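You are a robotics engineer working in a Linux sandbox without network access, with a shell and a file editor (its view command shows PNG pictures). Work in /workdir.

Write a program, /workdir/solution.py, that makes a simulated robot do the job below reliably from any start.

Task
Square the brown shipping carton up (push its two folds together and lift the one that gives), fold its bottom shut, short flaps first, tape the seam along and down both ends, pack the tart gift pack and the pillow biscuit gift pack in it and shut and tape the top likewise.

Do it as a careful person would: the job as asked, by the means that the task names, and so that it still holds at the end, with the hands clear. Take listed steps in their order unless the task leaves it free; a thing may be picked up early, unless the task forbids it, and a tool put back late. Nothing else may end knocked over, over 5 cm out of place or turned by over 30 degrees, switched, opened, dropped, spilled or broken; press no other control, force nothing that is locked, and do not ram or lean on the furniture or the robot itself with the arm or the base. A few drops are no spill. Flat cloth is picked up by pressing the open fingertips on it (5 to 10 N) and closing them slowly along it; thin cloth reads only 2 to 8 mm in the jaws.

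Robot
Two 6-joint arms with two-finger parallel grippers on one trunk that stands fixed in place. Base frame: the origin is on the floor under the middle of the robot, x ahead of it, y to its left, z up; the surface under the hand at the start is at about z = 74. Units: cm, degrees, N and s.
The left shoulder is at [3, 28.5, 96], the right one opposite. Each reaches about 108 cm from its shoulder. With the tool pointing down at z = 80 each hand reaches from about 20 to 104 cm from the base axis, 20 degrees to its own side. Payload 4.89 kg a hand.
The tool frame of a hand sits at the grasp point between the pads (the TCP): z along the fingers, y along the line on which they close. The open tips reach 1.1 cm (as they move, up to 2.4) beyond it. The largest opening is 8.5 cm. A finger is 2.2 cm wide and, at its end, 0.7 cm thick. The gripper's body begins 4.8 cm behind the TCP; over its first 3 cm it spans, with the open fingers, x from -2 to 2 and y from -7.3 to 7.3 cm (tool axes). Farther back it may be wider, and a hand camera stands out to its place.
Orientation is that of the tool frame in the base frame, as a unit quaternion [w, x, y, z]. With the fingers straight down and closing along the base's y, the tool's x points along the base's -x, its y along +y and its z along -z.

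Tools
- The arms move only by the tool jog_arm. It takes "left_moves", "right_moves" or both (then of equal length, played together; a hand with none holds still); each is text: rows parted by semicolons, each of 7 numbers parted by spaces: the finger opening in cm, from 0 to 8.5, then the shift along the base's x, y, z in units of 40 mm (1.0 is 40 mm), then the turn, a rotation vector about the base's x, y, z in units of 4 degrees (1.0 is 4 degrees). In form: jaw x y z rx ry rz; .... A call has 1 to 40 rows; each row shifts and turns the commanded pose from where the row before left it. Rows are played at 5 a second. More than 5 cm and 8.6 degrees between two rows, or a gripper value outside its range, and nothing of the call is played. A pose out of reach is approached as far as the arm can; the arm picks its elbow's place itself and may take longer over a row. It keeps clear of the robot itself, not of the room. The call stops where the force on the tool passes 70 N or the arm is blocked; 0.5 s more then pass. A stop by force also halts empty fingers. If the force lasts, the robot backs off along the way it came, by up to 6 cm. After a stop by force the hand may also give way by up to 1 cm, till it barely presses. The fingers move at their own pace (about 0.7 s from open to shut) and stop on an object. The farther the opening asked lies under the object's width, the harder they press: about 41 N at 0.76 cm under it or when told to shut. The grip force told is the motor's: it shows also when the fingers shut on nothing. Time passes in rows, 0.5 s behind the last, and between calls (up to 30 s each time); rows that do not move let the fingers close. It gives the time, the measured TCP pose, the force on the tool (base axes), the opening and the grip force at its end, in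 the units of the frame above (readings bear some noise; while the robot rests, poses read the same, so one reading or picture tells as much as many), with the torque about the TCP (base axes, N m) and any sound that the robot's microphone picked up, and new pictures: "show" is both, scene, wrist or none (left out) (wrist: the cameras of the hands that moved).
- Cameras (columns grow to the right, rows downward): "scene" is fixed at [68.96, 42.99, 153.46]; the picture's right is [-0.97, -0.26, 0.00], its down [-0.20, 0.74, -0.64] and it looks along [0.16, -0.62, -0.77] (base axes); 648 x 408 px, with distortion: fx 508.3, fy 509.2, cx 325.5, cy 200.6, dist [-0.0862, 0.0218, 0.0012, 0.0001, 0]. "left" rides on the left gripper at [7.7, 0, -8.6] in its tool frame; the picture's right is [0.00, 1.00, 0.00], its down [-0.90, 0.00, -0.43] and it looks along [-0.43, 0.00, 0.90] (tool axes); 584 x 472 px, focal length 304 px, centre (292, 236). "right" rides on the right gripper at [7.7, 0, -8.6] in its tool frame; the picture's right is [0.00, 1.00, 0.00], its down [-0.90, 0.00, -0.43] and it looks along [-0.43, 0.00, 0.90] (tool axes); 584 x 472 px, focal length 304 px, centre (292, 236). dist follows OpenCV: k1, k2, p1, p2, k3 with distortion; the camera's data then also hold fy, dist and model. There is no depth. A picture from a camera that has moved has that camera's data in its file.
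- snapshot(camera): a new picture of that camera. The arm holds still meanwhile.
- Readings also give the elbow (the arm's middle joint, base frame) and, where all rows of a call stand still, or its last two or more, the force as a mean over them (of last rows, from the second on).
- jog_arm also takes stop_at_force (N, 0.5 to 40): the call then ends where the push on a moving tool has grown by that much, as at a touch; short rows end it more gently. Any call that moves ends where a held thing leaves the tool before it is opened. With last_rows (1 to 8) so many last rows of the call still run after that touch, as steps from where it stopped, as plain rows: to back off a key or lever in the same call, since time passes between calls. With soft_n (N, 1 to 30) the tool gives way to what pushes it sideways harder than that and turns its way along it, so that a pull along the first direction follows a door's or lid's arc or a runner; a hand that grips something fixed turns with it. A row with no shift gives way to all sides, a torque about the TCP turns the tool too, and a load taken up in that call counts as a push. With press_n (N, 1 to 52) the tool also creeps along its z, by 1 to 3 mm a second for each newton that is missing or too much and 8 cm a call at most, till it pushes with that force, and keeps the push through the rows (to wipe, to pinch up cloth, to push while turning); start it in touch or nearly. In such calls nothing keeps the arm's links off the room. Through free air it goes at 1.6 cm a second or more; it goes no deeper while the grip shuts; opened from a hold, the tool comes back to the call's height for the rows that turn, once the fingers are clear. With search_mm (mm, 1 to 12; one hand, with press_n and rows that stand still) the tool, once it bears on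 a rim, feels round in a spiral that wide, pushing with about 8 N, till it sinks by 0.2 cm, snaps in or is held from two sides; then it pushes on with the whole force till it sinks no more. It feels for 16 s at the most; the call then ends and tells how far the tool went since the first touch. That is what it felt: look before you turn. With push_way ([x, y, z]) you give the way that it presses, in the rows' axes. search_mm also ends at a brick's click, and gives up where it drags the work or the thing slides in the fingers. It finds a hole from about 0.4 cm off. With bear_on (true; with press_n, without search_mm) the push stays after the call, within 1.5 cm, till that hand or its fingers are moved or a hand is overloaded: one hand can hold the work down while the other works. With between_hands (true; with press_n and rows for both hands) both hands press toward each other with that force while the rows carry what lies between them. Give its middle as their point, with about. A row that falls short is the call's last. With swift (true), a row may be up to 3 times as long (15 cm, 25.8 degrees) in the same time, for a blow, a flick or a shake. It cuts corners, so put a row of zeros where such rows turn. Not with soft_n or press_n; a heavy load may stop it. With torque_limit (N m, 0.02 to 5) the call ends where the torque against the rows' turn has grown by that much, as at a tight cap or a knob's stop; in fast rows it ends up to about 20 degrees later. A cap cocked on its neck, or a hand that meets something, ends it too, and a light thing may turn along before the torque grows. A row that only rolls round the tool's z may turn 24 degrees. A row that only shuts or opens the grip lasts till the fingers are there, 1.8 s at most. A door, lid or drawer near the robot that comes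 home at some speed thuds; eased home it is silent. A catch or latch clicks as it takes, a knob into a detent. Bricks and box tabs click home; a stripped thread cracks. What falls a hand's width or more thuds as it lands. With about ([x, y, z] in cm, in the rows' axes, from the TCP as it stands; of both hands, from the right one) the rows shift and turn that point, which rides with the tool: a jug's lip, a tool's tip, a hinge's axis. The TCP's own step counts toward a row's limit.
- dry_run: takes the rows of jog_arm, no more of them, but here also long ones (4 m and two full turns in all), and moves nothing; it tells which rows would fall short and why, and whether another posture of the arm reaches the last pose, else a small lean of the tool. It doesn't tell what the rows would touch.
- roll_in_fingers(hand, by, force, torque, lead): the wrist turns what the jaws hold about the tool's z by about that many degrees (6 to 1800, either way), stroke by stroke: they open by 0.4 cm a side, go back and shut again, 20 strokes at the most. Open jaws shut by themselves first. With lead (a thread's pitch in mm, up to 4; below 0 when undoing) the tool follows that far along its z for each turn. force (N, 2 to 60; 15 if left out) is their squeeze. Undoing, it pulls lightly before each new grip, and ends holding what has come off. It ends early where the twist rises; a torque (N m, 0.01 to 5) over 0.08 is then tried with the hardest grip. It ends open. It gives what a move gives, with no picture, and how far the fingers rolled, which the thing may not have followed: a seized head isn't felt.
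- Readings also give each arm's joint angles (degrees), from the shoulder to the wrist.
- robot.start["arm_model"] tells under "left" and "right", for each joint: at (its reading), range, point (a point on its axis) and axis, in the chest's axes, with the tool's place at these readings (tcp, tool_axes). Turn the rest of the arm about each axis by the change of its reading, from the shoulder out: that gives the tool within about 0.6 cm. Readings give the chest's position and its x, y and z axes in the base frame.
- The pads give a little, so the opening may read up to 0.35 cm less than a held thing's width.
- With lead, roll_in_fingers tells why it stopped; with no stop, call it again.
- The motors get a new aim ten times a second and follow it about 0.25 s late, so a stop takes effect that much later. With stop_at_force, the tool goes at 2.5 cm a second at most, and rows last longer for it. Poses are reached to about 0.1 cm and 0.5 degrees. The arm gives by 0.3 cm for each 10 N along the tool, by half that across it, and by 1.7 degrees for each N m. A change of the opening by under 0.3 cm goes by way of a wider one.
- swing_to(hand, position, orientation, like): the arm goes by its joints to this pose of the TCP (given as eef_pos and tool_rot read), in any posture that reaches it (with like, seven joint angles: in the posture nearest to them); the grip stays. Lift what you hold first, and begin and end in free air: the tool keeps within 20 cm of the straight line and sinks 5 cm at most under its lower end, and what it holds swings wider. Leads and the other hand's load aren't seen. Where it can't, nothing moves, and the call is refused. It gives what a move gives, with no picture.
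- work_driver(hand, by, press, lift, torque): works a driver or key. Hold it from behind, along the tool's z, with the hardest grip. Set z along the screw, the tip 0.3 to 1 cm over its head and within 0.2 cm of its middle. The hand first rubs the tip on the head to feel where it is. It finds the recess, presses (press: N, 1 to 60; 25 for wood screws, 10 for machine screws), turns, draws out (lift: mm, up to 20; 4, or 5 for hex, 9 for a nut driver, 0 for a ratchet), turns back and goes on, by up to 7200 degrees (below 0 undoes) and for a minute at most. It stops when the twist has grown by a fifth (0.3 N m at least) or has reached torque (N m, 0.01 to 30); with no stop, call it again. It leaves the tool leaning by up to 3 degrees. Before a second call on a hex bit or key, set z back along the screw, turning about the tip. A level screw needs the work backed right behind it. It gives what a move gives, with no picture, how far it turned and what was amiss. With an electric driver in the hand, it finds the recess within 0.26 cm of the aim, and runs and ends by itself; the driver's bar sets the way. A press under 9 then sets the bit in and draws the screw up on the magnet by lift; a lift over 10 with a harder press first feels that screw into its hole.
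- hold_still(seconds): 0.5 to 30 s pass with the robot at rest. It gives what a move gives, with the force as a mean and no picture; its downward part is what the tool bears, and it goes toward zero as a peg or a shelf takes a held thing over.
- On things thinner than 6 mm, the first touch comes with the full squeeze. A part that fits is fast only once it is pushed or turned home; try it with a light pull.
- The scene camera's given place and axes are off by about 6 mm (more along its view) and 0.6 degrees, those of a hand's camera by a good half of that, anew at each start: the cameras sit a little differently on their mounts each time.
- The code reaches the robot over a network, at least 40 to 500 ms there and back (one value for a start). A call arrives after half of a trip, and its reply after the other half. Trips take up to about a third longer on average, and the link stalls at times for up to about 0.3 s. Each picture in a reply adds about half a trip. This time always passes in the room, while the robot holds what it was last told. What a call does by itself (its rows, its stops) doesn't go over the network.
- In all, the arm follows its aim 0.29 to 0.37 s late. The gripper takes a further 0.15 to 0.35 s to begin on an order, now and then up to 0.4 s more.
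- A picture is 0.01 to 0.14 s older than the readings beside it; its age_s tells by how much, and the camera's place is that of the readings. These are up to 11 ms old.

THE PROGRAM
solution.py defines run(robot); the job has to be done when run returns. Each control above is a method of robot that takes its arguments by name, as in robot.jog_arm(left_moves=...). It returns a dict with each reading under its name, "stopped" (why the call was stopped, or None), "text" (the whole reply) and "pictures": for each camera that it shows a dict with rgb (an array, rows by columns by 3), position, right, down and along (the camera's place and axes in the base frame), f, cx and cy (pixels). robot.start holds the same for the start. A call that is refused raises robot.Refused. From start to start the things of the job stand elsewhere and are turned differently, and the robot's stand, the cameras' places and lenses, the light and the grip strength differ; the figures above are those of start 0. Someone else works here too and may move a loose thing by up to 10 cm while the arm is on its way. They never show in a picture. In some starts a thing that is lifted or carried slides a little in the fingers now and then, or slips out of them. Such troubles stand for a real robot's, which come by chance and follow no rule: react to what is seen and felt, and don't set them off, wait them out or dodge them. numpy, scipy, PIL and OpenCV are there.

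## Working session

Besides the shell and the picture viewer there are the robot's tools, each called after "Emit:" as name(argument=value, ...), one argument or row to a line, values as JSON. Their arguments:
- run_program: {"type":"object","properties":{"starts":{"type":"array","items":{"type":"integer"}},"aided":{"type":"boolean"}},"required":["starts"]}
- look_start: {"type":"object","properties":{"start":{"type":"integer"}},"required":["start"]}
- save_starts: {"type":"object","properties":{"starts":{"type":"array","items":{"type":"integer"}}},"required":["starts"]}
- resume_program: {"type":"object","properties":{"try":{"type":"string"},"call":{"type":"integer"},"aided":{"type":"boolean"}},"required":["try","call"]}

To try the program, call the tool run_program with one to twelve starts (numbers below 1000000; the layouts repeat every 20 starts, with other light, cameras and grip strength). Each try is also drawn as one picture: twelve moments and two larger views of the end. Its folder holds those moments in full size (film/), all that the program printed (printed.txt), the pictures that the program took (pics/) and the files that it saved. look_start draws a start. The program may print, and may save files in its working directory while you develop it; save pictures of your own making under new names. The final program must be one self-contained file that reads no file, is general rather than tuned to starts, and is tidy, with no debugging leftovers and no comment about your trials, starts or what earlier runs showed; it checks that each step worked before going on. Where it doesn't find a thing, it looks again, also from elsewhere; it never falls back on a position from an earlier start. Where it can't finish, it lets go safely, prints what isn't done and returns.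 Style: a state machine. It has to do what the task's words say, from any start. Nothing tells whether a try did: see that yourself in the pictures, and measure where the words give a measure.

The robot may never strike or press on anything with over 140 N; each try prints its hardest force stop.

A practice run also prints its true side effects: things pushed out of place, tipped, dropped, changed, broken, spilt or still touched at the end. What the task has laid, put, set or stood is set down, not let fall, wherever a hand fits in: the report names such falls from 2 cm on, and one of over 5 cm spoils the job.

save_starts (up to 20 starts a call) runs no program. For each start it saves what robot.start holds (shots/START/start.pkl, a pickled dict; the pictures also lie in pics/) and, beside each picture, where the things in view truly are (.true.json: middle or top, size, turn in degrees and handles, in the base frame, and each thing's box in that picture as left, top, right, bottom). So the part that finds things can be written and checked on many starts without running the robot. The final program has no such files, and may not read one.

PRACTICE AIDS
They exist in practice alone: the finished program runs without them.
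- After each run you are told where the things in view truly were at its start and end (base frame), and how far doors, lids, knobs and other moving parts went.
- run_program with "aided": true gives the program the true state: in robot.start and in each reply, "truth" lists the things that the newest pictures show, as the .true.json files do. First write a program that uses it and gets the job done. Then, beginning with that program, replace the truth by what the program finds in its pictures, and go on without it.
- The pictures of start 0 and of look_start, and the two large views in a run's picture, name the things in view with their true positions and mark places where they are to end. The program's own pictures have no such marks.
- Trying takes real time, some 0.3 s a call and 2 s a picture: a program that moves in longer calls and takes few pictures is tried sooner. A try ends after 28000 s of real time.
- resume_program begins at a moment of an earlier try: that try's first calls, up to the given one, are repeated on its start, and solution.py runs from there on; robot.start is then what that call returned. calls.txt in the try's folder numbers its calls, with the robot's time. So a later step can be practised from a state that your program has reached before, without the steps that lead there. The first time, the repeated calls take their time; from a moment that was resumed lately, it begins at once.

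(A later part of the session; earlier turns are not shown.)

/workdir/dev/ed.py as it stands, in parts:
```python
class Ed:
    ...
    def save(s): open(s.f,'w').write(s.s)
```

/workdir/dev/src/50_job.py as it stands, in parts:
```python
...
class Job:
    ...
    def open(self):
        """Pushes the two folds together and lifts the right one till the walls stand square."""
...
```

View /workdir/v/m.png

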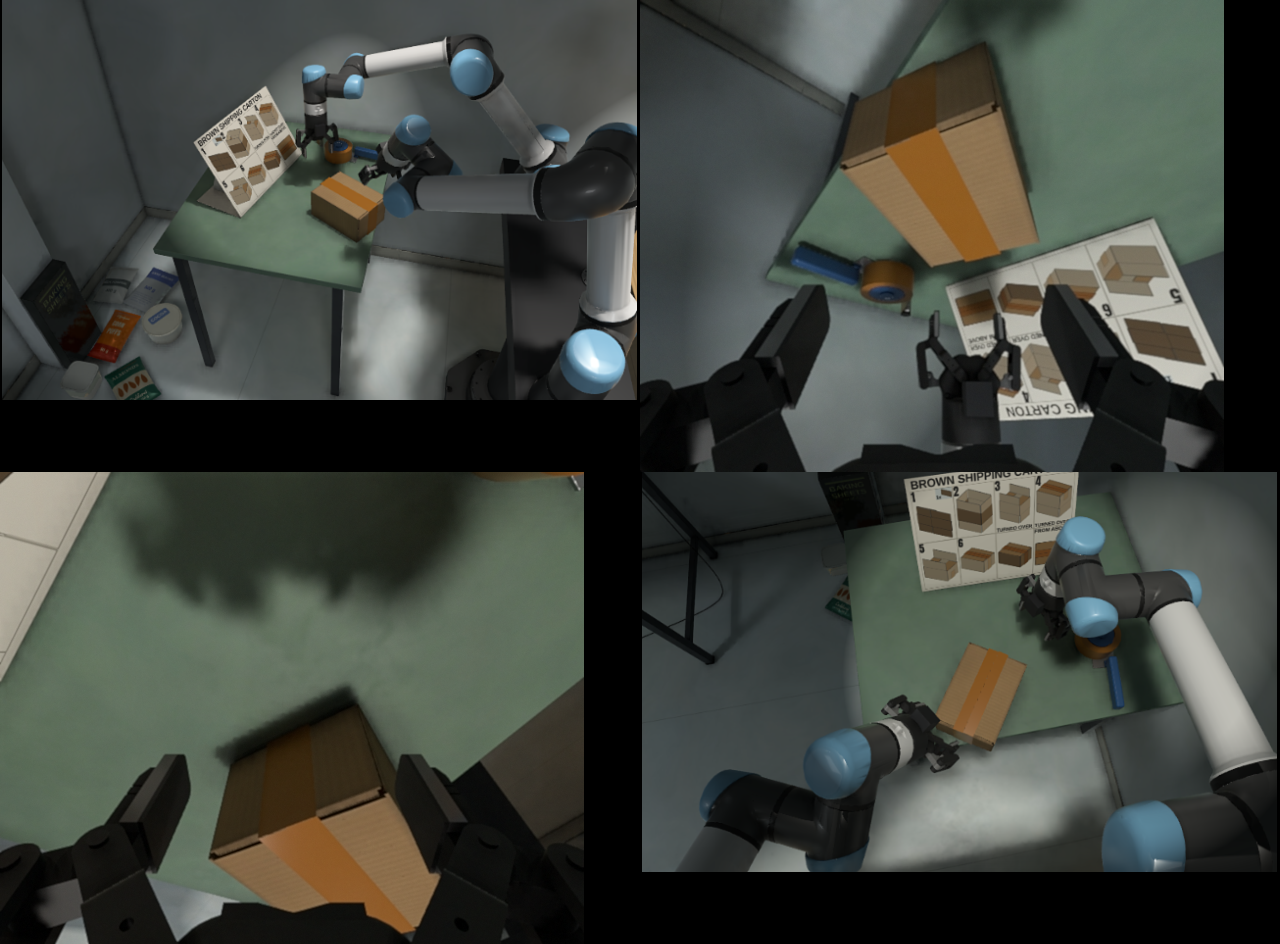

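```bash
cd /workdir && for d in runs/04[234]_start*; do echo "${d##*/}: $(grep -E '^roll' $d/log.txt | grep snap | cut -c1-110 | tr '\n' '|') // $(grep -E '^  !' $d/log.txt | grep snap | awk '{printf "%s %s%s;", $1,$3,$4}')"; done; python3 - <<'E'
import glob,re,numpy as np
rows={}
for f in sorted(glob.glob('/workdir/runs/04[234]_start*/log.txt')):
    for l in open(f):
        m=re.match(r'roll \[(.*?)\] \[(.*?)\] \[(.*?)\](.*)',l)
        if m:
            s=tuple(float(x) for x in m[1].split()); F=[float(x) for x in m[2].split()]
            rows.setdefault(s,[]).append(F+[float(m[4].split()[-2]),float(m[4].split()[-1][1:])])
np.set_printoptions(precision=2,suppress=True,linewidth=200)
for s,v in rows.items():
    v=np.array(v); print(s,len(v),'x',np.percentile(v[:,0],[0,10,50,90,100]),'z',np.percentile(v[:,2],[0,10,50,90,100]),'Tmax',v[:,4].max())
E
```

```text
042_start65:  // !184 snap;!340 snap;
042_start68:  // !128 snap;!284 snap;!341 snap;
042_start71:  // !123 snap;!277 snap;
042_start72:  // !135 snap;!289 snap;
042_start73:  // !126 snap;!298 snap;!376 snap;
042_start74:  // !126 snap;!281 snap;
043_start75:  // !123 snap;!301 snap;
043_start76:  // !131 snap;!290 snap;
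043_start77:  // !121 snap;!276 snap;
043_start78:  // !124 snap;!282 snap;
043_start79:  // !123 snap;!289 snap;
043_start80:  // !127 snap;!308 snap;
043_start81:  // !125 snap;!284 snap;
043_start82:  // !129 snap;
043_start83:  // !123 snap;!281 snap;
043_start84:  // !116 snap;!188 snap;
043_start85:  // !145 snap;!300 snap;
043_start86:  // !124 snap;!282 snap;
044_start80:  // !122 snap,thud,;
044_start82:  // !128 snap;!288 snap;
044_start84:  // !123 snap;
044_start89:  // !131 snap;!315 snap;
044_start93: roll [ 11.7  -3.  -30. ] [-5.2 -0.1  0.4] [-0.49  0.    0.  ]  snap, rip 2.47 T0.93| // !124 snap;!268 snap,rip;!294 snap,rip;!295 snap;
(11.7, -4.8, -30.0) 135 x [-6.1 -5.2 -3.9 -0.3  0.2] z [-0.9 -0.5 -0.1  0.3  0.5] Tmax 1.09
(11.7, -3.0, -30.0) 55 x [-6.2  -5.46 -4.8  -4.34 -3.8 ] z [-0.7 -0.1  0.3  0.6  0.8] Tmax 1.1
(11.7, -1.1, -30.0) 46 x [-6.  -5.5 -4.9 -4.6 -4.4] z [-0.4  0.   0.4  0.7  0.8] Tmax 1.14
(11.7, -0.3, -30.0) 45 x [-6.4  -5.8  -5.3  -4.94 -4.8 ] z [-3.7  -2.16 -0.4   0.4   0.9 ] Tmax 1.15
(11.7, 0.2, -30.0) 45 x [-7.7  -5.32 -3.1  -1.76 -0.4 ] z [-5.1  -3.6  -1.3  -0.34  0.7 ] Tmax 1.08
(11.7, 0.6, -30.0) 41 x [-6.9 -2.8 -0.4  0.1  0.4] z [-4.1 -2.  -0.3  0.2  0.7] Tmax 1.05
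(11.7, 1.0, -30.0) 13 x [-5.   -2.48 -0.4   0.    0.1 ] z [-3.4  -2.2  -0.1   0.08  0.1 ] Tmax 0.58
(9.9, 1.4, -10.0) 60 x [-4.4 -2.  -1.  -0.5 -0.1] z [-17.8  -11.84  -7.3   -4.49  -2.  ] Tmax 0.87
(7.5, 1.4, -8.5) 44 x [-11.8   -1.27  -0.9   -0.6   -0.5 ] z [-11.6  -10.17  -7.95  -7.06  -6.6 ] Tmax 1.79
(5.0, 1.4, -6.0) 45 x [-9.6 -1.2 -0.9 -0.6 -0.4] z [-10.6   -8.72  -7.3   -6.64  -5.4 ] Tmax 1.61
(2.5, 1.4, -3.5) 45 x [-10.9   -1.4   -1.    -0.64  -0.2 ] z [-10.3  -9.5  -8.3  -7.1  -4.9] Tmax 2.02
(-1.0, 1.4, 0.0) 58 x [-1.5 -1.2 -0.7 -0.1  0.1] z [-9.8  -9.03 -7.2  -0.1   0.  ] Tmax 0.36
(-4.0, 1.4, 24.8) 42 x [-1.4  -1.1  -0.8  -0.11  0.2 ] z [-10.6   -9.7   -8.45  -7.31  -6.2 ] Tmax 0.65
(-6.5, 1.4, 45.4) 43 x [-1.1  -1.   -0.7  -0.22  0.5 ] z [-9.5  -8.64 -7.7  -6.94 -5.7 ] Tmax 1.07
(-9.0, 1.4, 66.0) 42 x [-1.4  -0.9  -0.6  -0.11  0.3 ] z [-9.7 -8.6 -7.8 -7.2 -6.6] Tmax 1.39
(-10.0, 1.4, 66.0) 42 x [-1.4  -0.99 -0.35  4.05  6.  ] z [-8.5  -8.2  -7.55 -6.8  -2.1 ] Tmax 1.21
(-10.5, 1.4, 66.0) 42 x [-0.6   0.22  2.5   4.39  4.9 ] z [-8.3  -7.7  -5.05 -2.82  0.1 ] Tmax 1.03
(-11.0, 1.4, 66.0) 40 x [-0.5  -0.2   0.2   2.33  3.2 ] z [-7.4  -2.93 -0.2   0.1   0.2 ] Tmax 0.85
(-11.5, 1.4, 66.0) 9 x [-0.3  -0.22  0.1   2.78  3.5 ] z [-2.8  -2.24 -0.1   0.02  0.1 ] Tmax 0.4
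(-12.0, 1.4, 66.0) 2 x [0. 0. 0. 0. 0.] z [-0.1  -0.09 -0.05 -0.01  0.  ] Tmax 0.41
(-11.7, -1.6, 66.0) 49 x [ 3.8   4.4   6.8   8.98 11.3 ] z [-5.4  -2.52 -1.3  -0.58 -0.2 ] Tmax 1.22
(-11.7, -3.2, 66.0) 47 x [ 1.2   4.48  5.9   7.08 15.4 ] z [-15.7   -2.4   -1.8   -1.36  -0.2 ] Tmax 1.25
(-11.7, -4.8, 66.0) 59 x [-0.3   1.78  5.5   6.64  7.8 ] z [-2.9  -2.4  -1.8  -0.34  0.3 ] Tmax 0.8
(11.7, 1.5, -30.0) 2 x [-1.4  -1.33 -1.05 -0.77 -0.7 ] z [-0.8  -0.71 -0.35  0.01  0.1 ] Tmax 0.33
```

```bash
cd /workdir && ls v | head -50; python3 - <<'E'
import glob,pickle,sys
# find a picture with the leaflet large: first survey views
from PIL import Image
for f in sorted(glob.glob('/workdir/runs/044_start93/pics/*.png'))[:6]: print(f)
E
```

```text
025_038_glance_l.png
025_038_glance_r.png
029_070_carton_l.png
029_070_carton_r.png
029_081_carton_l.png
029_081_carton_r.png
029_088_carton_l.png
029_088_carton_r.png
029_096_carton_l.png
029_096_carton_r.png
031_094_carton_l.png
031_094_carton_r.png
032_287_carton_l.png
032_287_carton_r.png
032_297_carton_l.png
032_297_carton_r.png
032_310_carton_l.png
032_310_carton_r.png
033_004_all_l.png
033_004_all_r.png
033_004_all_s.png
033_007_carton_l.png
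033_007_carton_r.png
033_010_glance_l.png
033_010_glance_r.png
033_018_carton_l.png
033_018_carton_r.png
033_022_glance_l.png
033_022_glance_r.png
033_035_carton_l.png
033_035_carton_r.png
033_038_glance_l.png
033_038_glance_r.png
033_057_carton_l.png
033_057_carton_r.png
033_060_glance_l.png
033_060_glance_r.png
033_068_carton_l.png
033_068_carton_r.png
033_070_glance_l.png
033_075_carton_l.png
033_075_carton_r.png
033_083_carton_l.png
033_083_carton_r.png
033_085_gun_r.png
033_087_gun_r.png
033_093_held_l.png
033_133_carton_l.png
033_133_carton_r.png
033_136_glance_l.png
/workdir/runs/044_start93/pics/000_left.png
/workdir/runs/044_start93/pics/000_right.png
/workdir/runs/044_start93/pics/000_scene.png
/workdir/runs/044_start93/pics/002_left.png
/workdir/runs/044_start93/pics/003_right.png
/workdir/runs/044_start93/pics/007_left.png
```

```bash
cd /workdir && ls v | grep -i -E "leaf|sheet|instr"; python3 - <<'E'
import sys; sys.path.insert(0,'dev')
import glob,pickle,numpy as np,cv2,json
from PIL import Image
fs=['runs/044_start93/pics/002_left.png','runs/044_start93/pics/003_right.png','start0/pics/000_scene.png']
ims=[Image.open(f).convert('RGB') for f in fs]
m=Image.new('RGB',(584*2+648,472))
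for k,i in enumerate(ims): m.paste(i,(k*584,0))
m.save('v/m.png')
E
```

```text
(no output)
```

View /workdir/v/m.png

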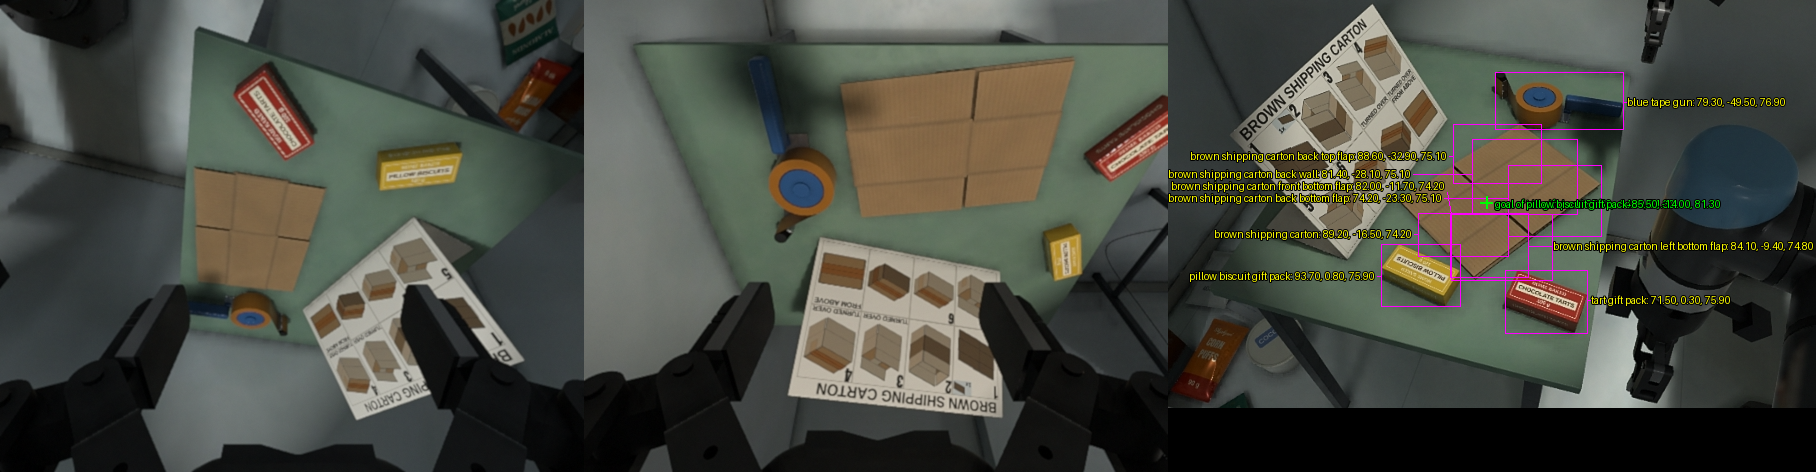

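```bash
cd /workdir && ls runs | head -8; ls runs/001*/ runs/001*/pics | head -40; ls v | grep -v -E "^0[0-9][0-9]_" | head -30
```

```text
002_start3
003_start19
004_start19
005_start19
006_start19
007_start19
008_start19
009_start10
all0.png
all1.png
card.png
gun.png
m.png
m2.png
s0.png
see_162_pack.png
see_167_pack.png
see_176_pack.png
see_178_pack.png
see_184_pack.png
see_191_carton.pngls: cannot access 'runs/001*/': No such file or directory
ls: cannot access 'runs/001*/pics': No such file or directory
```

View /workdir/v/card.png

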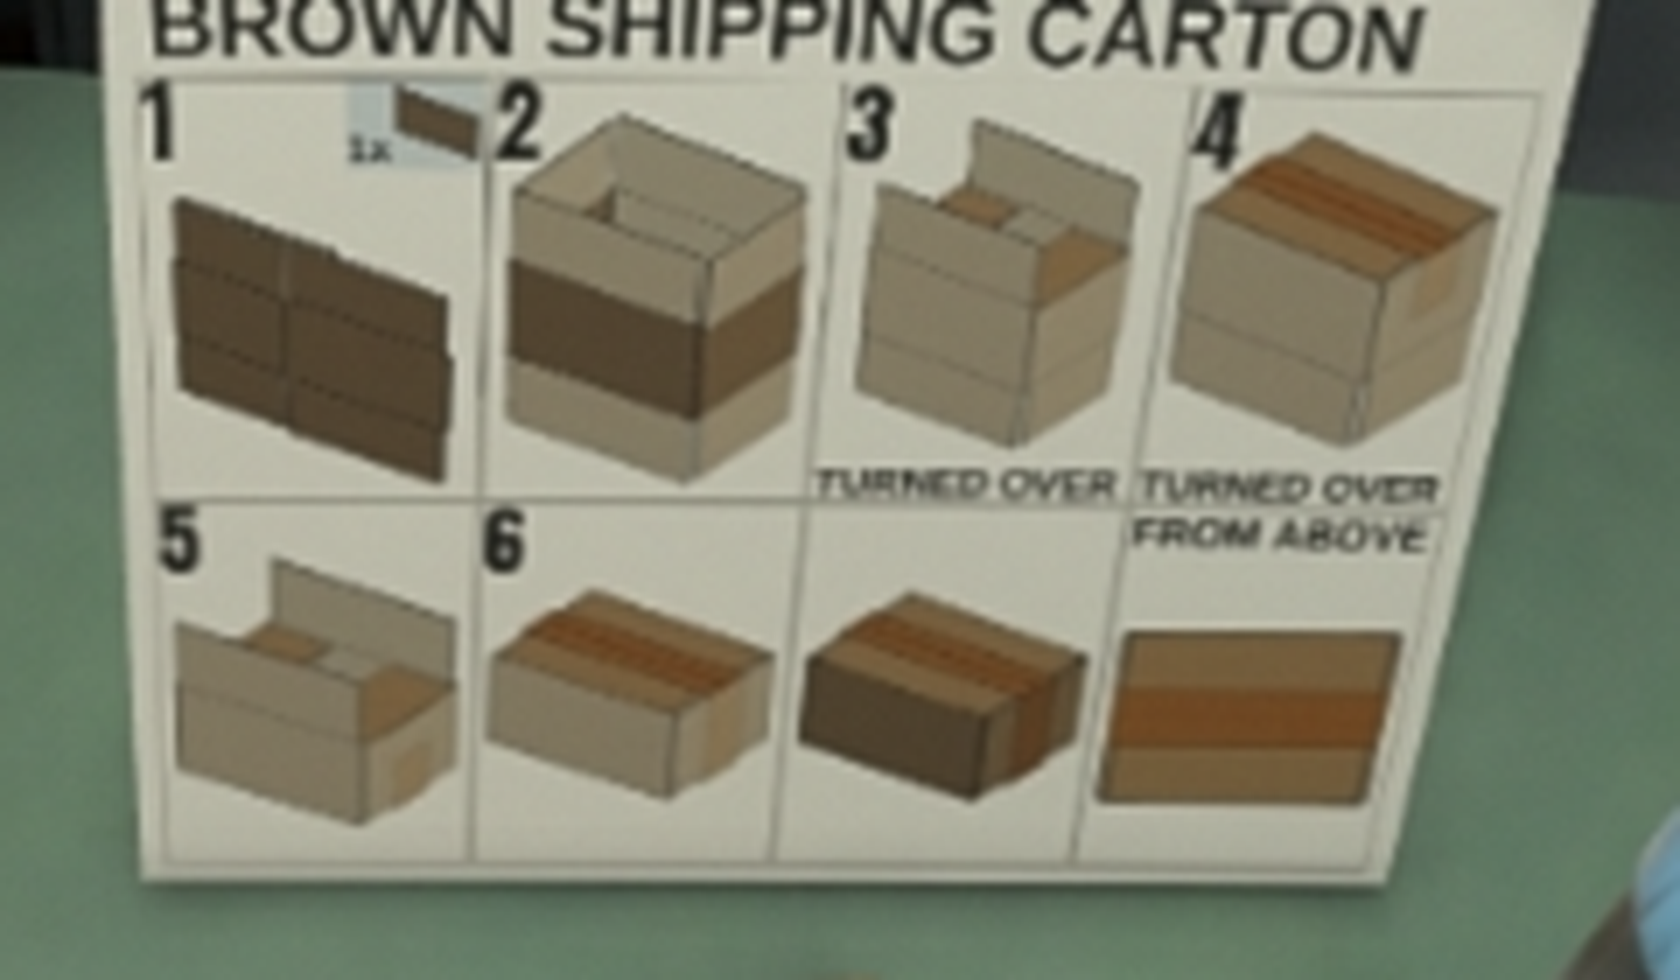

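```bash
cd /workdir && grep -n -E "held_gun" runs/04[234]*/log.txt | cut -c6-130 | awk '{print}' | tail -52 | cut -c1-120; for d in runs/04[234]_start*; do echo -n "${d##*_start}: "; grep -E '^roll' $d/log.txt | awk '{print $(NF-1)}' | uniq | awk '{printf "%s ",$1}' | cut -c1-90; echo; done
```

```text
042_start72/log.txt:38:#104 held_gun [71.7 -8.1 95.5] y60.3 sup [] err [-0.  -0.2  0. ] 0s
042_start72/log.txt:39:#106 held_gun [71.4 -8.5 94.9] y83.7 sup [] err [ 0.  -0.1  0. ] 0s
042_start72/log.txt:116:#261 held_gun [71.2 -8.7 87.5] y-79.9 sup [] err [ 0.  0. -0.] 0s
042_start73/log.txt:34:#92 held_gun [ 70.5 -17.6  95.8] y76.5 sup [] err [ 0.  -0.2  0.2] 0s
042_start73/log.txt:35:#94 held_gun [ 70.3 -17.9  94.8] y97.9 sup [] err [ 0.  -0.1  0.1] 0s
042_start73/log.txt:126:#277 held_gun [ 71.1 -16.7  87.8] y73.0 sup [] err [ 0. -0.  0.] 0s
042_start73/log.txt:167:#345 held_gun [ 70.1 -19.1  87.9] y91.2 sup [] err [ 0.1 -0.1 -0. ] 0s
042_start74/log.txt:34:#92 held_gun [ 75.6 -13.3  95.1] y46.7 sup [] err [ 0.  -0.1  0.1] 0s
042_start74/log.txt:117:#252 held_gun [ 75.9 -14.2  87.8] y-141.8 sup [] err [ 0. -0. -0.] 0s
043_start75/log.txt:35:#92 held_gun [70.3 -7.2 95.3] y63.1 sup [] err [ 0.1 -0.2  0. ] 0s
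043_start75/log.txt:36:#94 held_gun [69.6 -8.4 94.8] y33.3 sup [] err [ 0.1 -0.2  0.1] 0s
043_start75/log.txt:133:#272 held_gun [70.  -8.8 87.7] y-83.5 sup [] err [ 0.1 -0.1  0. ] 0s
043_start76/log.txt:35:#92 held_gun [ 75.7 -13.6  95.3] y47.2 sup [] err [-0.  -0.2  0.2] 0s
043_start76/log.txt:126:#259 held_gun [ 75.6 -14.2  87.7] y-177.1 sup [] err [ 0.  -0.1  0.1] 0s
043_start77/log.txt:35:#92 held_gun [ 70.7 -18.3  95.2] y59.8 sup [] err [ 0.  -0.1  0.1] 0s
043_start77/log.txt:116:#248 held_gun [ 70.9 -19.1  87.6] y-109.5 sup [] err [-0. -0. -0.] 0s
043_start78/log.txt:35:#92 held_gun [ 69.8 -13.2  95.4] y67.3 sup [] err [ 0.1 -0.1  0.1] 0s
043_start78/log.txt:119:#251 held_gun [ 69.6 -13.7  87.4] y152.7 sup [] err [ 0.1  0.  -0.1] 0s
043_start79/log.txt:35:#92 held_gun [ 71.6 -13.6  95.5] y78.4 sup [] err [-0.  -0.1  0. ] 0s
043_start79/log.txt:36:#94 held_gun [ 71.5 -13.9  94.8] y-179.1 sup [] err [-0.1 -0.2  0.1] 0s
043_start79/log.txt:128:#263 held_gun [ 71.6 -14.   87.5] y-111.8 sup [] err [ 0.1 -0.1 -0.1] 0s
043_start80/log.txt:35:#93 held_gun [ 75.6 -18.5  95.1] y57.5 sup [] err [-0.  -0.1  0.1] 0s
043_start80/log.txt:137:#281 held_gun [ 75.5 -19.   87.3] y-173.0 sup [] err [ 0.1 -0.1 -0.2] 0s
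043_start81/log.txt:35:#93 held_gun [ 71.9 -11.6  94.9] y66.0 sup [] err [-0.  -0.3  0.2] 0s
043_start81/log.txt:36:#95 held_gun [ 70.8 -13.6  94.6] y131.6 sup [] err [-0.  -0.3 -0. ] 0s
043_start81/log.txt:118:#255 held_gun [ 71.5 -13.6  87.5] y-148.4 sup [] err [ 0.1 -0.1 -0. ] 0s
043_start82/log.txt:36:#95 held_gun [ 70.4 -23.8  95.7] y58.4 sup [] err [ 0.  -0.2  0.6] 0s
043_start82/log.txt:37:#97 held_gun [ 69.8 -24.6  94.9] y107.7 sup [] err [ 0.  -0.1  0.7] 0s
043_start83/log.txt:35:#92 held_gun [ 76.  -12.8  95.4] y65.6 sup [] err [ 0.  -0.2  0.1] 0s
043_start83/log.txt:36:#94 held_gun [ 75.5 -13.7  95. ] y119.4 sup [] err [ 0.  -0.2  0.1] 0s
043_start83/log.txt:117:#252 held_gun [ 76.  -14.   87.7] y-124.7 sup [] err [ 0.  -0.1  0. ] 0s
043_start84/log.txt:35:#92 held_gun [ 77.  -11.7  95.6] y59.7 sup [] err [-0.  -0.2  0.2] 0s
043_start84/log.txt:36:#94 held_gun [ 76.  -13.4  94.7] y58.4 sup [] err [-0.  -0.2  0.1] 0s
043_start84/log.txt:75:#157 held_gun [ 76.  -13.9  95. ] y53.1 sup [] err [ 0.  -0.1  0.1] 0s
043_start84/log.txt:76:#159 held_gun [ 75.6 -14.5  94.8] y-37.6 sup [] err [ 0.  -0.1  0.2] 0s
043_start85/log.txt:43:#114 held_gun [ 75.6 -23.   95.2] y63.2 sup [] err [-0.  -0.2  0.1] 0s
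043_start85/log.txt:126:#272 held_gun [ 75.9 -23.5  87.7] y-142.0 sup [] err [ 0.1 -0.1 -0.1] 0s
043_start86/log.txt:35:#92 held_gun [70.4 -7.2 95.4] y69.3 sup [] err [ 0.  -0.1  0.2] 0s
043_start86/log.txt:36:#94 held_gun [70.  -8.6 94.8] y-86.9 sup [] err [ 0.  -0.1  0.1] 0s
043_start86/log.txt:118:#252 held_gun [69.8 -9.1 87.6] y145.8 sup [] err [ 0.1 -0.   0.1] 0s
044_start80/log.txt:39:#104 held_gun [ 75.5 -17.8  95. ] y56.7 sup [] err [ 0.  -0.2  0.1] 0s
044_start82/log.txt:35:#92 held_gun [ 69.9 -22.3  94.9] y61.9 sup [] err [-0.  -0.1  0.1] 0s
044_start82/log.txt:36:#94 held_gun [ 69.4 -23.4  94.8] y-24.2 sup [] err [ 0.  -0.1  0.2] 0s
044_start82/log.txt:122:#254 held_gun [ 69.8 -23.8  86.4] y46.0 sup [] err [ 0.1 -0.1 -0.1] 0s
044_start82/log.txt:123:#256 held_gun [ 69.8 -23.8  87.6] y46.0 sup [] err [-0.  -0.1  0. ] 0s
044_start84/log.txt:35:#92 held_gun [ 76.8 -11.4  94.8] y56.1 sup [] err [-0.  -0.2  0.2] 0s
044_start84/log.txt:36:#94 held_gun [ 75.7 -13.2  94.8] y-19.5 sup [] err [-0.1 -0.2  0.2] 0s
044_start89/log.txt:35:#92 held_gun [ 75.5 -18.2  95.2] y37.7 sup [] err [-0.  -0.1  0.1] 0s
044_start89/log.txt:137:#282 held_gun [ 75.4 -18.6  87.4] y-3.1 sup [] err [ 0.  -0.1 -0. ] 0s
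044_start93/log.txt:35:#92 held_gun [ 71.1 -17.   95.2] y62.8 sup [] err [ 0.  -0.1  0.2] 0s
044_start93/log.txt:36:#94 held_gun [ 70.7 -18.1  94.6] y26.7 sup [] err [ 0.1 -0.   0.1] 0s
044_start93/log.txt:123:#261 held_gun [ 71.3 -18.2  86.8] y-119.6 sup [] err [ 0.1  0.3 -0. ] 0s
65: 2.19 2.2 

68: 2.21 2.22 2.24 2.21 2.22 2.18 

71: 2.21 2.19 2.24 2.21 

72: 2.19 

73: 2.23 2.17 2.22 

74: 2.2 

75: 2.18 2.17 

76: 2.2 

77: 2.2 2.21 

78: 2.17 2.21 

79: 2.2 

80: 2.21 2.19 

81: 2.21 2.19 2.24 2.18 

82: 2.22 

83: 2.18 2.2 2.26 2.21 2.24 2.19 

84: 2.21 2.17 

85: 2.2 2.23 

86: 2.17 2.2 

80: 2.19 2.21 2.3 2.21 

82: 2.2 2.21 2.24 2.2 2.28 2.2 

84: 2.19 

89: 2.22 2.17 

93: 2.18 2.47 2.44 2.41 2.43 2.4 
```

```bash
cd /workdir && awk '/== take pack/{f=1} f' runs/044_start89/log.txt | cut -c1-170
```

```text
== take pack @183 t461
#185 pack tart[75.5  7.1 75.9] y1.3 w5.6 sup [0.74 0.66] err [ 0.2 -0.   0. ] 0s
#187 pack tart[75.2  6.9 75.9] y2.4 w5.6 sup [0.96 0.53] err [-0.1 -0.2  0. ] 0s
== put pack @190 t482
#193 fit_carton K[ 68.7 -17.8  79.2] y173 z-1.00 a88 [[90, 90, 90, 90], [0, 0, -27, -27]] sup [0.69] err [ 0.2 -0.2 -0. ] 0.1 a0 f1 1s
#194 held_pack tart[ 70.8 -17.9  93.3] y-97.0 w5.6 sup [0.89] err [ 0.1  0.1 -0.1] 0s
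== check pack @198 t513
#200 in_carton 39.875 sup []  0s
== look @200 t518
#203 carton K[ 68.7 -17.8  79.2] y172 z-1.00 a87 [[90, 90, 90, 90], [0, 0, -27, -27]] sup [0.88] err [ 0.1 -0.2 -0. ] 0.2 a-0 f1 1s
== take pack @203 t522
#205 pack pillow[96.9  6.  75.9] y-60.4 w5.6 sup [0.95 0.47] err [0.2 0.  0. ] 0s
== bring pack @205 t526
#207 pack pillow[96.6  6.  75.9] y-60.6 w5.6 sup [0.89 0.59] err [-0.1  0.   0. ] 0s
== take pack @214 t584
#216 pack pillow[80.7  5.2 75.9] y-58.7 w5.6 sup [0.75 0.64] err [0.3 0.1 0. ] 0s
#218 pack pillow[80.3  5.1 75.9] y-59.8 w5.6 sup [0.78 0.45] err [-0.1  0.   0. ] 0s
== put pack @221 t606
#223 fit_carton K[ 68.6 -17.7  79.2] y172 z-1.00 a88 [[90, 90, 90, 90], [0, 0, -27, -27]] sup [0.78] err [ 0.1 -0.1 -0. ] 0.1 a0 f1 0s
#224 held_pack pillow[ 67.6 -17.5  92.4] y-98.5 w5.6 sup [0.9] err [ 0.   0.1 -0.2] 0s
== check pack @228 t630
#230 in_carton 18.4375 sup []  0s
== look @230 t635
#233 carton K[ 68.6 -17.7  79.2] y172 z-1.00 a87 [[90, 90, 90, 90], [0, 0, -27, -27]] sup [0.88] err [ 0.1 -0.1 -0. ] 0.1 a-0 f1 1s
== fold short @233 t639
#236 fit_carton K[ 68.5 -17.6  79.2] y172 z-1.00 a87 [[90, 90, 90, 90], [0, 0, -27, -27]] sup [0.82] err [ 0.  0. -0.] 0.4 a-0 f1 1s
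== look @241 t678
#244 carton K[ 68.7 -17.8  79.2] y173 z-1.00 a87 [[90, 90, 90, 90], [85, 85, -27, -27]] sup [0.89] err [ 0.2 -0.1 -0. ] 0.1 a-0 f3 1s
== fold long @244 t684
#246 fit_carton K[ 68.7 -17.7  79.2] y173 z-1.00 a87 [[90, 90, 90, 90], [85, 85, -27, -27]] sup [0.9] err [ 0.1 -0.1 -0. ] 0.2 a-1 f3 0s
#251 carton K[ 71.6 -17.1  79.2] y143 z-1.00 a87 [[90, 90, 90, 90], [85, 85, -27, 0]] sup [0.89] err [ 0.  -0.2 -0. ] 0.3 a-0 f4 1s
#259 carton K[ 72.1 -16.4  79.2] y145 z-1.00 a89 [[90, 90, 90, 90], [90, 90, 90, 90]] sup [0.95] err [ 0.1 -0.1 -0. ] 0.1 a-0 f1 1s
== find gun @259 t725
#261 gun [ 91.7 -57.8  76.9] y-8.8 sup [0.79] err [-0.2 -0.3  0. ] 0s
== take gun @261 t731
#263 gun [ 91.5 -57.7  76.9] y-9.2 sup [0.67] err [-0.4 -0.1  0. ] 0s
== put gun back @266 t745
== find gun @272 t760
#274 gun [ 91.3 -57.4  76.9] y-8.9 sup [0.77] err [-0.1 -0.3  0. ] 0s
== take gun @274 t763
#276 gun [ 91.  -57.4  76.9] y-9.4 sup [0.63] err [-0.3 -0.2  0. ] 0s
== aim roller @279 t777
#282 held_gun [ 75.4 -18.6  87.4] y-3.1 sup [] err [ 0.  -0.1 -0. ] 0s
== tape far end @282 t785
roll [ 11.7  -4.8 -30. ] [-0.7  0.  -0.1] [0.8 0.  0. ]  2.17 T0.24
roll [ 11.7  -4.8 -30. ] [-4.4 -0.1 -0.5] [0.31 0.   0.  ]  rip 2.17 T0.83
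roll [ 11.7  -4.8 -30. ] [-5.3 -0.4 -0.1] [0.18 0.   0.  ]  2.17 T0.94
roll [ 11.7  -3.  -30. ] [-4.6  0.3  0.6] [0.15 0.   0.  ]  rip 2.17 T0.93
roll [ 11.7  -1.1 -30. ] [-5.   0.   0.6] [0.04 0.   0.  ]  rip 2.17 T1.01
roll [ 11.7  -0.3 -30. ] [-5.3  0.2  0.4] [-0.01  0.    0.  ]  2.17 T1.05
roll [ 11.7   0.2 -30. ] [-6.3 -0.2 -1.5] [-0.01  0.    0.  ]  2.17 T0.93
roll [ 11.7   0.6 -30. ] [-2.8  0.5 -1.3] [-0.01  0.    0.  ]  2.17 T0.36
roll [ 11.7   1.  -30. ] [-1.6 -0.3  0.1] [-0.01  0.    0.  ]  2.17 T0.34
roll [ 11.7   1.5 -30. ] [-1.4 -0.1  0.1] [-0.01  0.    0.  ]  2.17 T0.33
roll [  9.9   1.4 -10. ] [-0.8  0.  -7.7] [-0.01  0.    0.7 ]  rip 2.17 T0.46
== tape seam @295 t814
roll [ 7.5  1.4 -8.5] [-1.   0.9 -8.7] [-0.01  0.    0.71]  rip 2.17 T0.44
roll [ 5.   1.4 -6. ] [-0.9  1.3 -7.8] [-0.01  0.    0.76]  rip, rip 2.17 T0.41
roll [ 2.5  1.4 -3.5] [-1.2  1.9 -9.5] [-0.01  0.    0.78]  rip 2.17 T0.38
roll [-1.   1.4  0. ] [-0.7  0.8 -7.4] [-0.01  0.    0.84]  rip, rip 2.17 T0.21
roll [-4.   1.4 24.8] [-0.7  1.2 -7.4] [-0.01  0.    0.84]  rip, rip 2.17 T0.42
roll [-6.5  1.4 45.4] [-0.5  0.7 -7.6] [-0.01  0.    0.84]  rip 2.17 T0.76
roll [-9.   1.4 66. ] [-0.6  0.1 -7.7] [-0.01  0.    0.84]  rip, rip 2.17 T1.12
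== tape near end @304 t852
roll [-10.    1.4  66. ] [-0.5  0.4 -7.8] [-0.01  0.    0.86]  2.17 T1.05
roll [-10.5   1.4  66. ] [ 2.6  0.4 -3.5] [-0.01  0.    0.86]  2.17 T0.28
roll [-11.    1.4  66. ] [ 0.   0.3 -0.1] [-0.01  0.    0.86]  2.17 T0.38
roll [-11.7  -1.6  66. ] [11.3  0.8 -4.4] [0.44 0.   0.86]  2.17 T0.90
roll [-11.7  -3.2  66. ] [ 15.4   1.5 -14. ] [0.03 0.   0.86]  2.17 T0.67
roll [-11.7  -4.8  66. ] [-0.3  0.2  0.3] [-0.67  0.    0.86]  2.17 T0.36
roll [-11.7  -4.8  66. ] [-0.1 -0.1  0.2] [-0.25  0.    0.86]  2.17 T0.39
roll [-11.7  -4.8  66. ] [ 5.3  0.9 -1.3] [0.16 0.   0.86]  rip 2.17 T0.71
  !315  heard: snap
== put gun back @317 t879
== find gun @322 t900
#324 gun [ 92.4 -57.2  76.9] y-8.7 sup [0.8] err [-0.1 -0.3  0. ] 0s
== look @324 t903
#327 carton K[ 72.5 -16.6  79.2] y146 z-1.00 a89 [[90, 90, 90, 90], [90, 90, 90, 90]] sup [0.96] err [ 0.  -0.2 -0. ] 0.4 a-0 f3 1s
== check seam @327 t908
#330 tape_shown {'far end': 0.32, 'near end': 0.45, 'seam': 0.8} sup []  0s
== finish @330 t913
The carton is packed and taped shut.
```

```bash
cd /workdir && ls runs/044_start89/pics/*.png | tail -12; python3 - <<'E'
from PIL import Image
import glob
fs=sorted(glob.glob('runs/044_start89/pics/*.png'))
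fs=[fs[-1],fs[-2],fs[-3],fs[-4],fs[-6],fs[-11]]
print(fs)
ims=[Image.open(f).convert('RGB') for f in fs]
m=Image.new('RGB',(584*3,472*2))
for k,i in enumerate(ims): m.paste(i,((k%3)*584,(k//3)*472))
m.save('v/m.png')
E
for d in runs/04[234]_start*; do echo -n "${d##*_start}: "; grep -E '^roll \[(-9\.|-11.7  -4.8)' $d/log.txt | awk -F'[][]' '{printf "[%s] ",$6}' | sed 's/  */ /g' | cut -c1-150; done
```

```text
runs/044_start89/pics/301_left.png
runs/044_start89/pics/302_right.png
runs/044_start89/pics/304_right.png
runs/044_start89/pics/306_right.png
runs/044_start89/pics/318_right.png
runs/044_start89/pics/320_right.png
runs/044_start89/pics/326_left.png
runs/044_start89/pics/371_right.png
runs/044_start89/pics/373_left.png
runs/044_start89/pics/374_right.png
runs/044_start89/pics/376_left.png
runs/044_start89/pics/377_right.png
['runs/044_start89/pics/377_right.png', 'runs/044_start89/pics/376_left.png', 'runs/044_start89/pics/374_right.png', 'runs/044_start89/pics/373_left.png', 'runs/044_start89/pics/326_left.png', 'runs/044_start89/pics/302_right.png']
65: [0.23 0. 0.28] [0.15 0. 0.23] [0.08 0. 0.14] [0.37 0. 0.13] 
68: [-0.22 0. -0.18] [ 0.19 0. -0.16] [-0.09 0. 0.18] [0.14 0. 0.13] [0.32 0. 0.04] [0.59 0. 0.02] 
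71: [-0.03 0. -0.27] [ 0.07 0. -0.24] [0.14 0. 0.07] [0.36 0. 0.14] 
72: [-0.08 0. -0.23] [ 0.33 0. -0.21] [0.35 0. 0.05] [0.58 0. 0.14] 
73: [-0.2 0. -0.15] [-0.28 0. -0.07] [-0.17 0. 0.19] [0.11 0. 0.31] [0.18 0. 0.31] 
74: [-0.21 0. -0.19] [ 0.15 0. -0.1 ] [ 0.23 0. -0.1 ] [-0.09 0. 0.14] [0.06 0. 0.17] 
75: [-0.15 0. -0.16] [ 0.07 0. -0.15] [-0.1 0. 0.3] [0.07 0. 0.42] 
76: [-0.29 0. -0.21] [-0.01 0. -0.19] [0.13 0. 0.02] [-0.01 0. 0.09] [0.11 0. 0.09] 
77: [ 0.07 0. -0.19] [ 0.44 0. -0.12] [0.14 0. 0.21] [0.37 0. 0.29] 
78: [-0.06 0. -0.21] [-0.41 0. -0.09] [-0.03 0. -0.09] [ 0.35 0. -0.09] [ 0.59 0. -0.09] [0.16 0. 0.22] [0.2 0. 0.47] [0.56 0. 0.47] [0.96 0. 0.47] [1.21 
79: [-0.34 0. -0.16] [ 0.06 0. -0.16] [0.03 0. 0.01] [0.27 0. 0.15] 
80: [-0.3 0. -0.04] [ 0.12 0. -0.03] [0.25 0. 0.04] [0.46 0. 0.22] [0.63 0. 0.22] 
81: [ 0.06 0. -0.07] [ 0.38 0. -0.01] [0.04 0. 0.08] [0.41 0. 0.04] 
82: [0.2 0. 0.17] [-0.28 0. 0.08] 
83: [-0.21 0. -0.11] [ 0.16 0. -0.11] [-0.04 0. 0.15] [0.27 0. 0.18] 
84: [ 0.08 0. -0.06] [ 0.12 0. -0.1 ] 
85: [ 0.08 0. -0.15] [ 0.55 0. -0.04] [ 0.65 0. -0.04] [-0.06 0. 0.14] [0.15 0. 0.23] 
86: [-0.26 0. -0.04] [ 0.02 0. -0.02] [ 0.12 0. -0.02] [0.15 0. 0.26] [0.31 0. 0.25] [0.44 0. 0.25] 
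80: 82: [-0.32 0. 0.03] [-0.01 0. 0.01] [-0.27 0. 0.25] [0.06 0. 0.24] 
84: [-0.01 0. 0. ] [0.28 0. 0.05] 
89: [-0.24 0. -0.02] [0.01 0. 0.01] [0.12 0. 0.01] [-0.01 0. 0.84] [-0.67 0. 0.86] [-0.25 0. 0.86] [0.16 0. 0.86] 
93: [ 0.18 0. -0.14] [ 0.14 0. -0.12] [ 0.24 0. -0.12] [-0.6 0. 0.63] [0.37 0. 0.57] 
```

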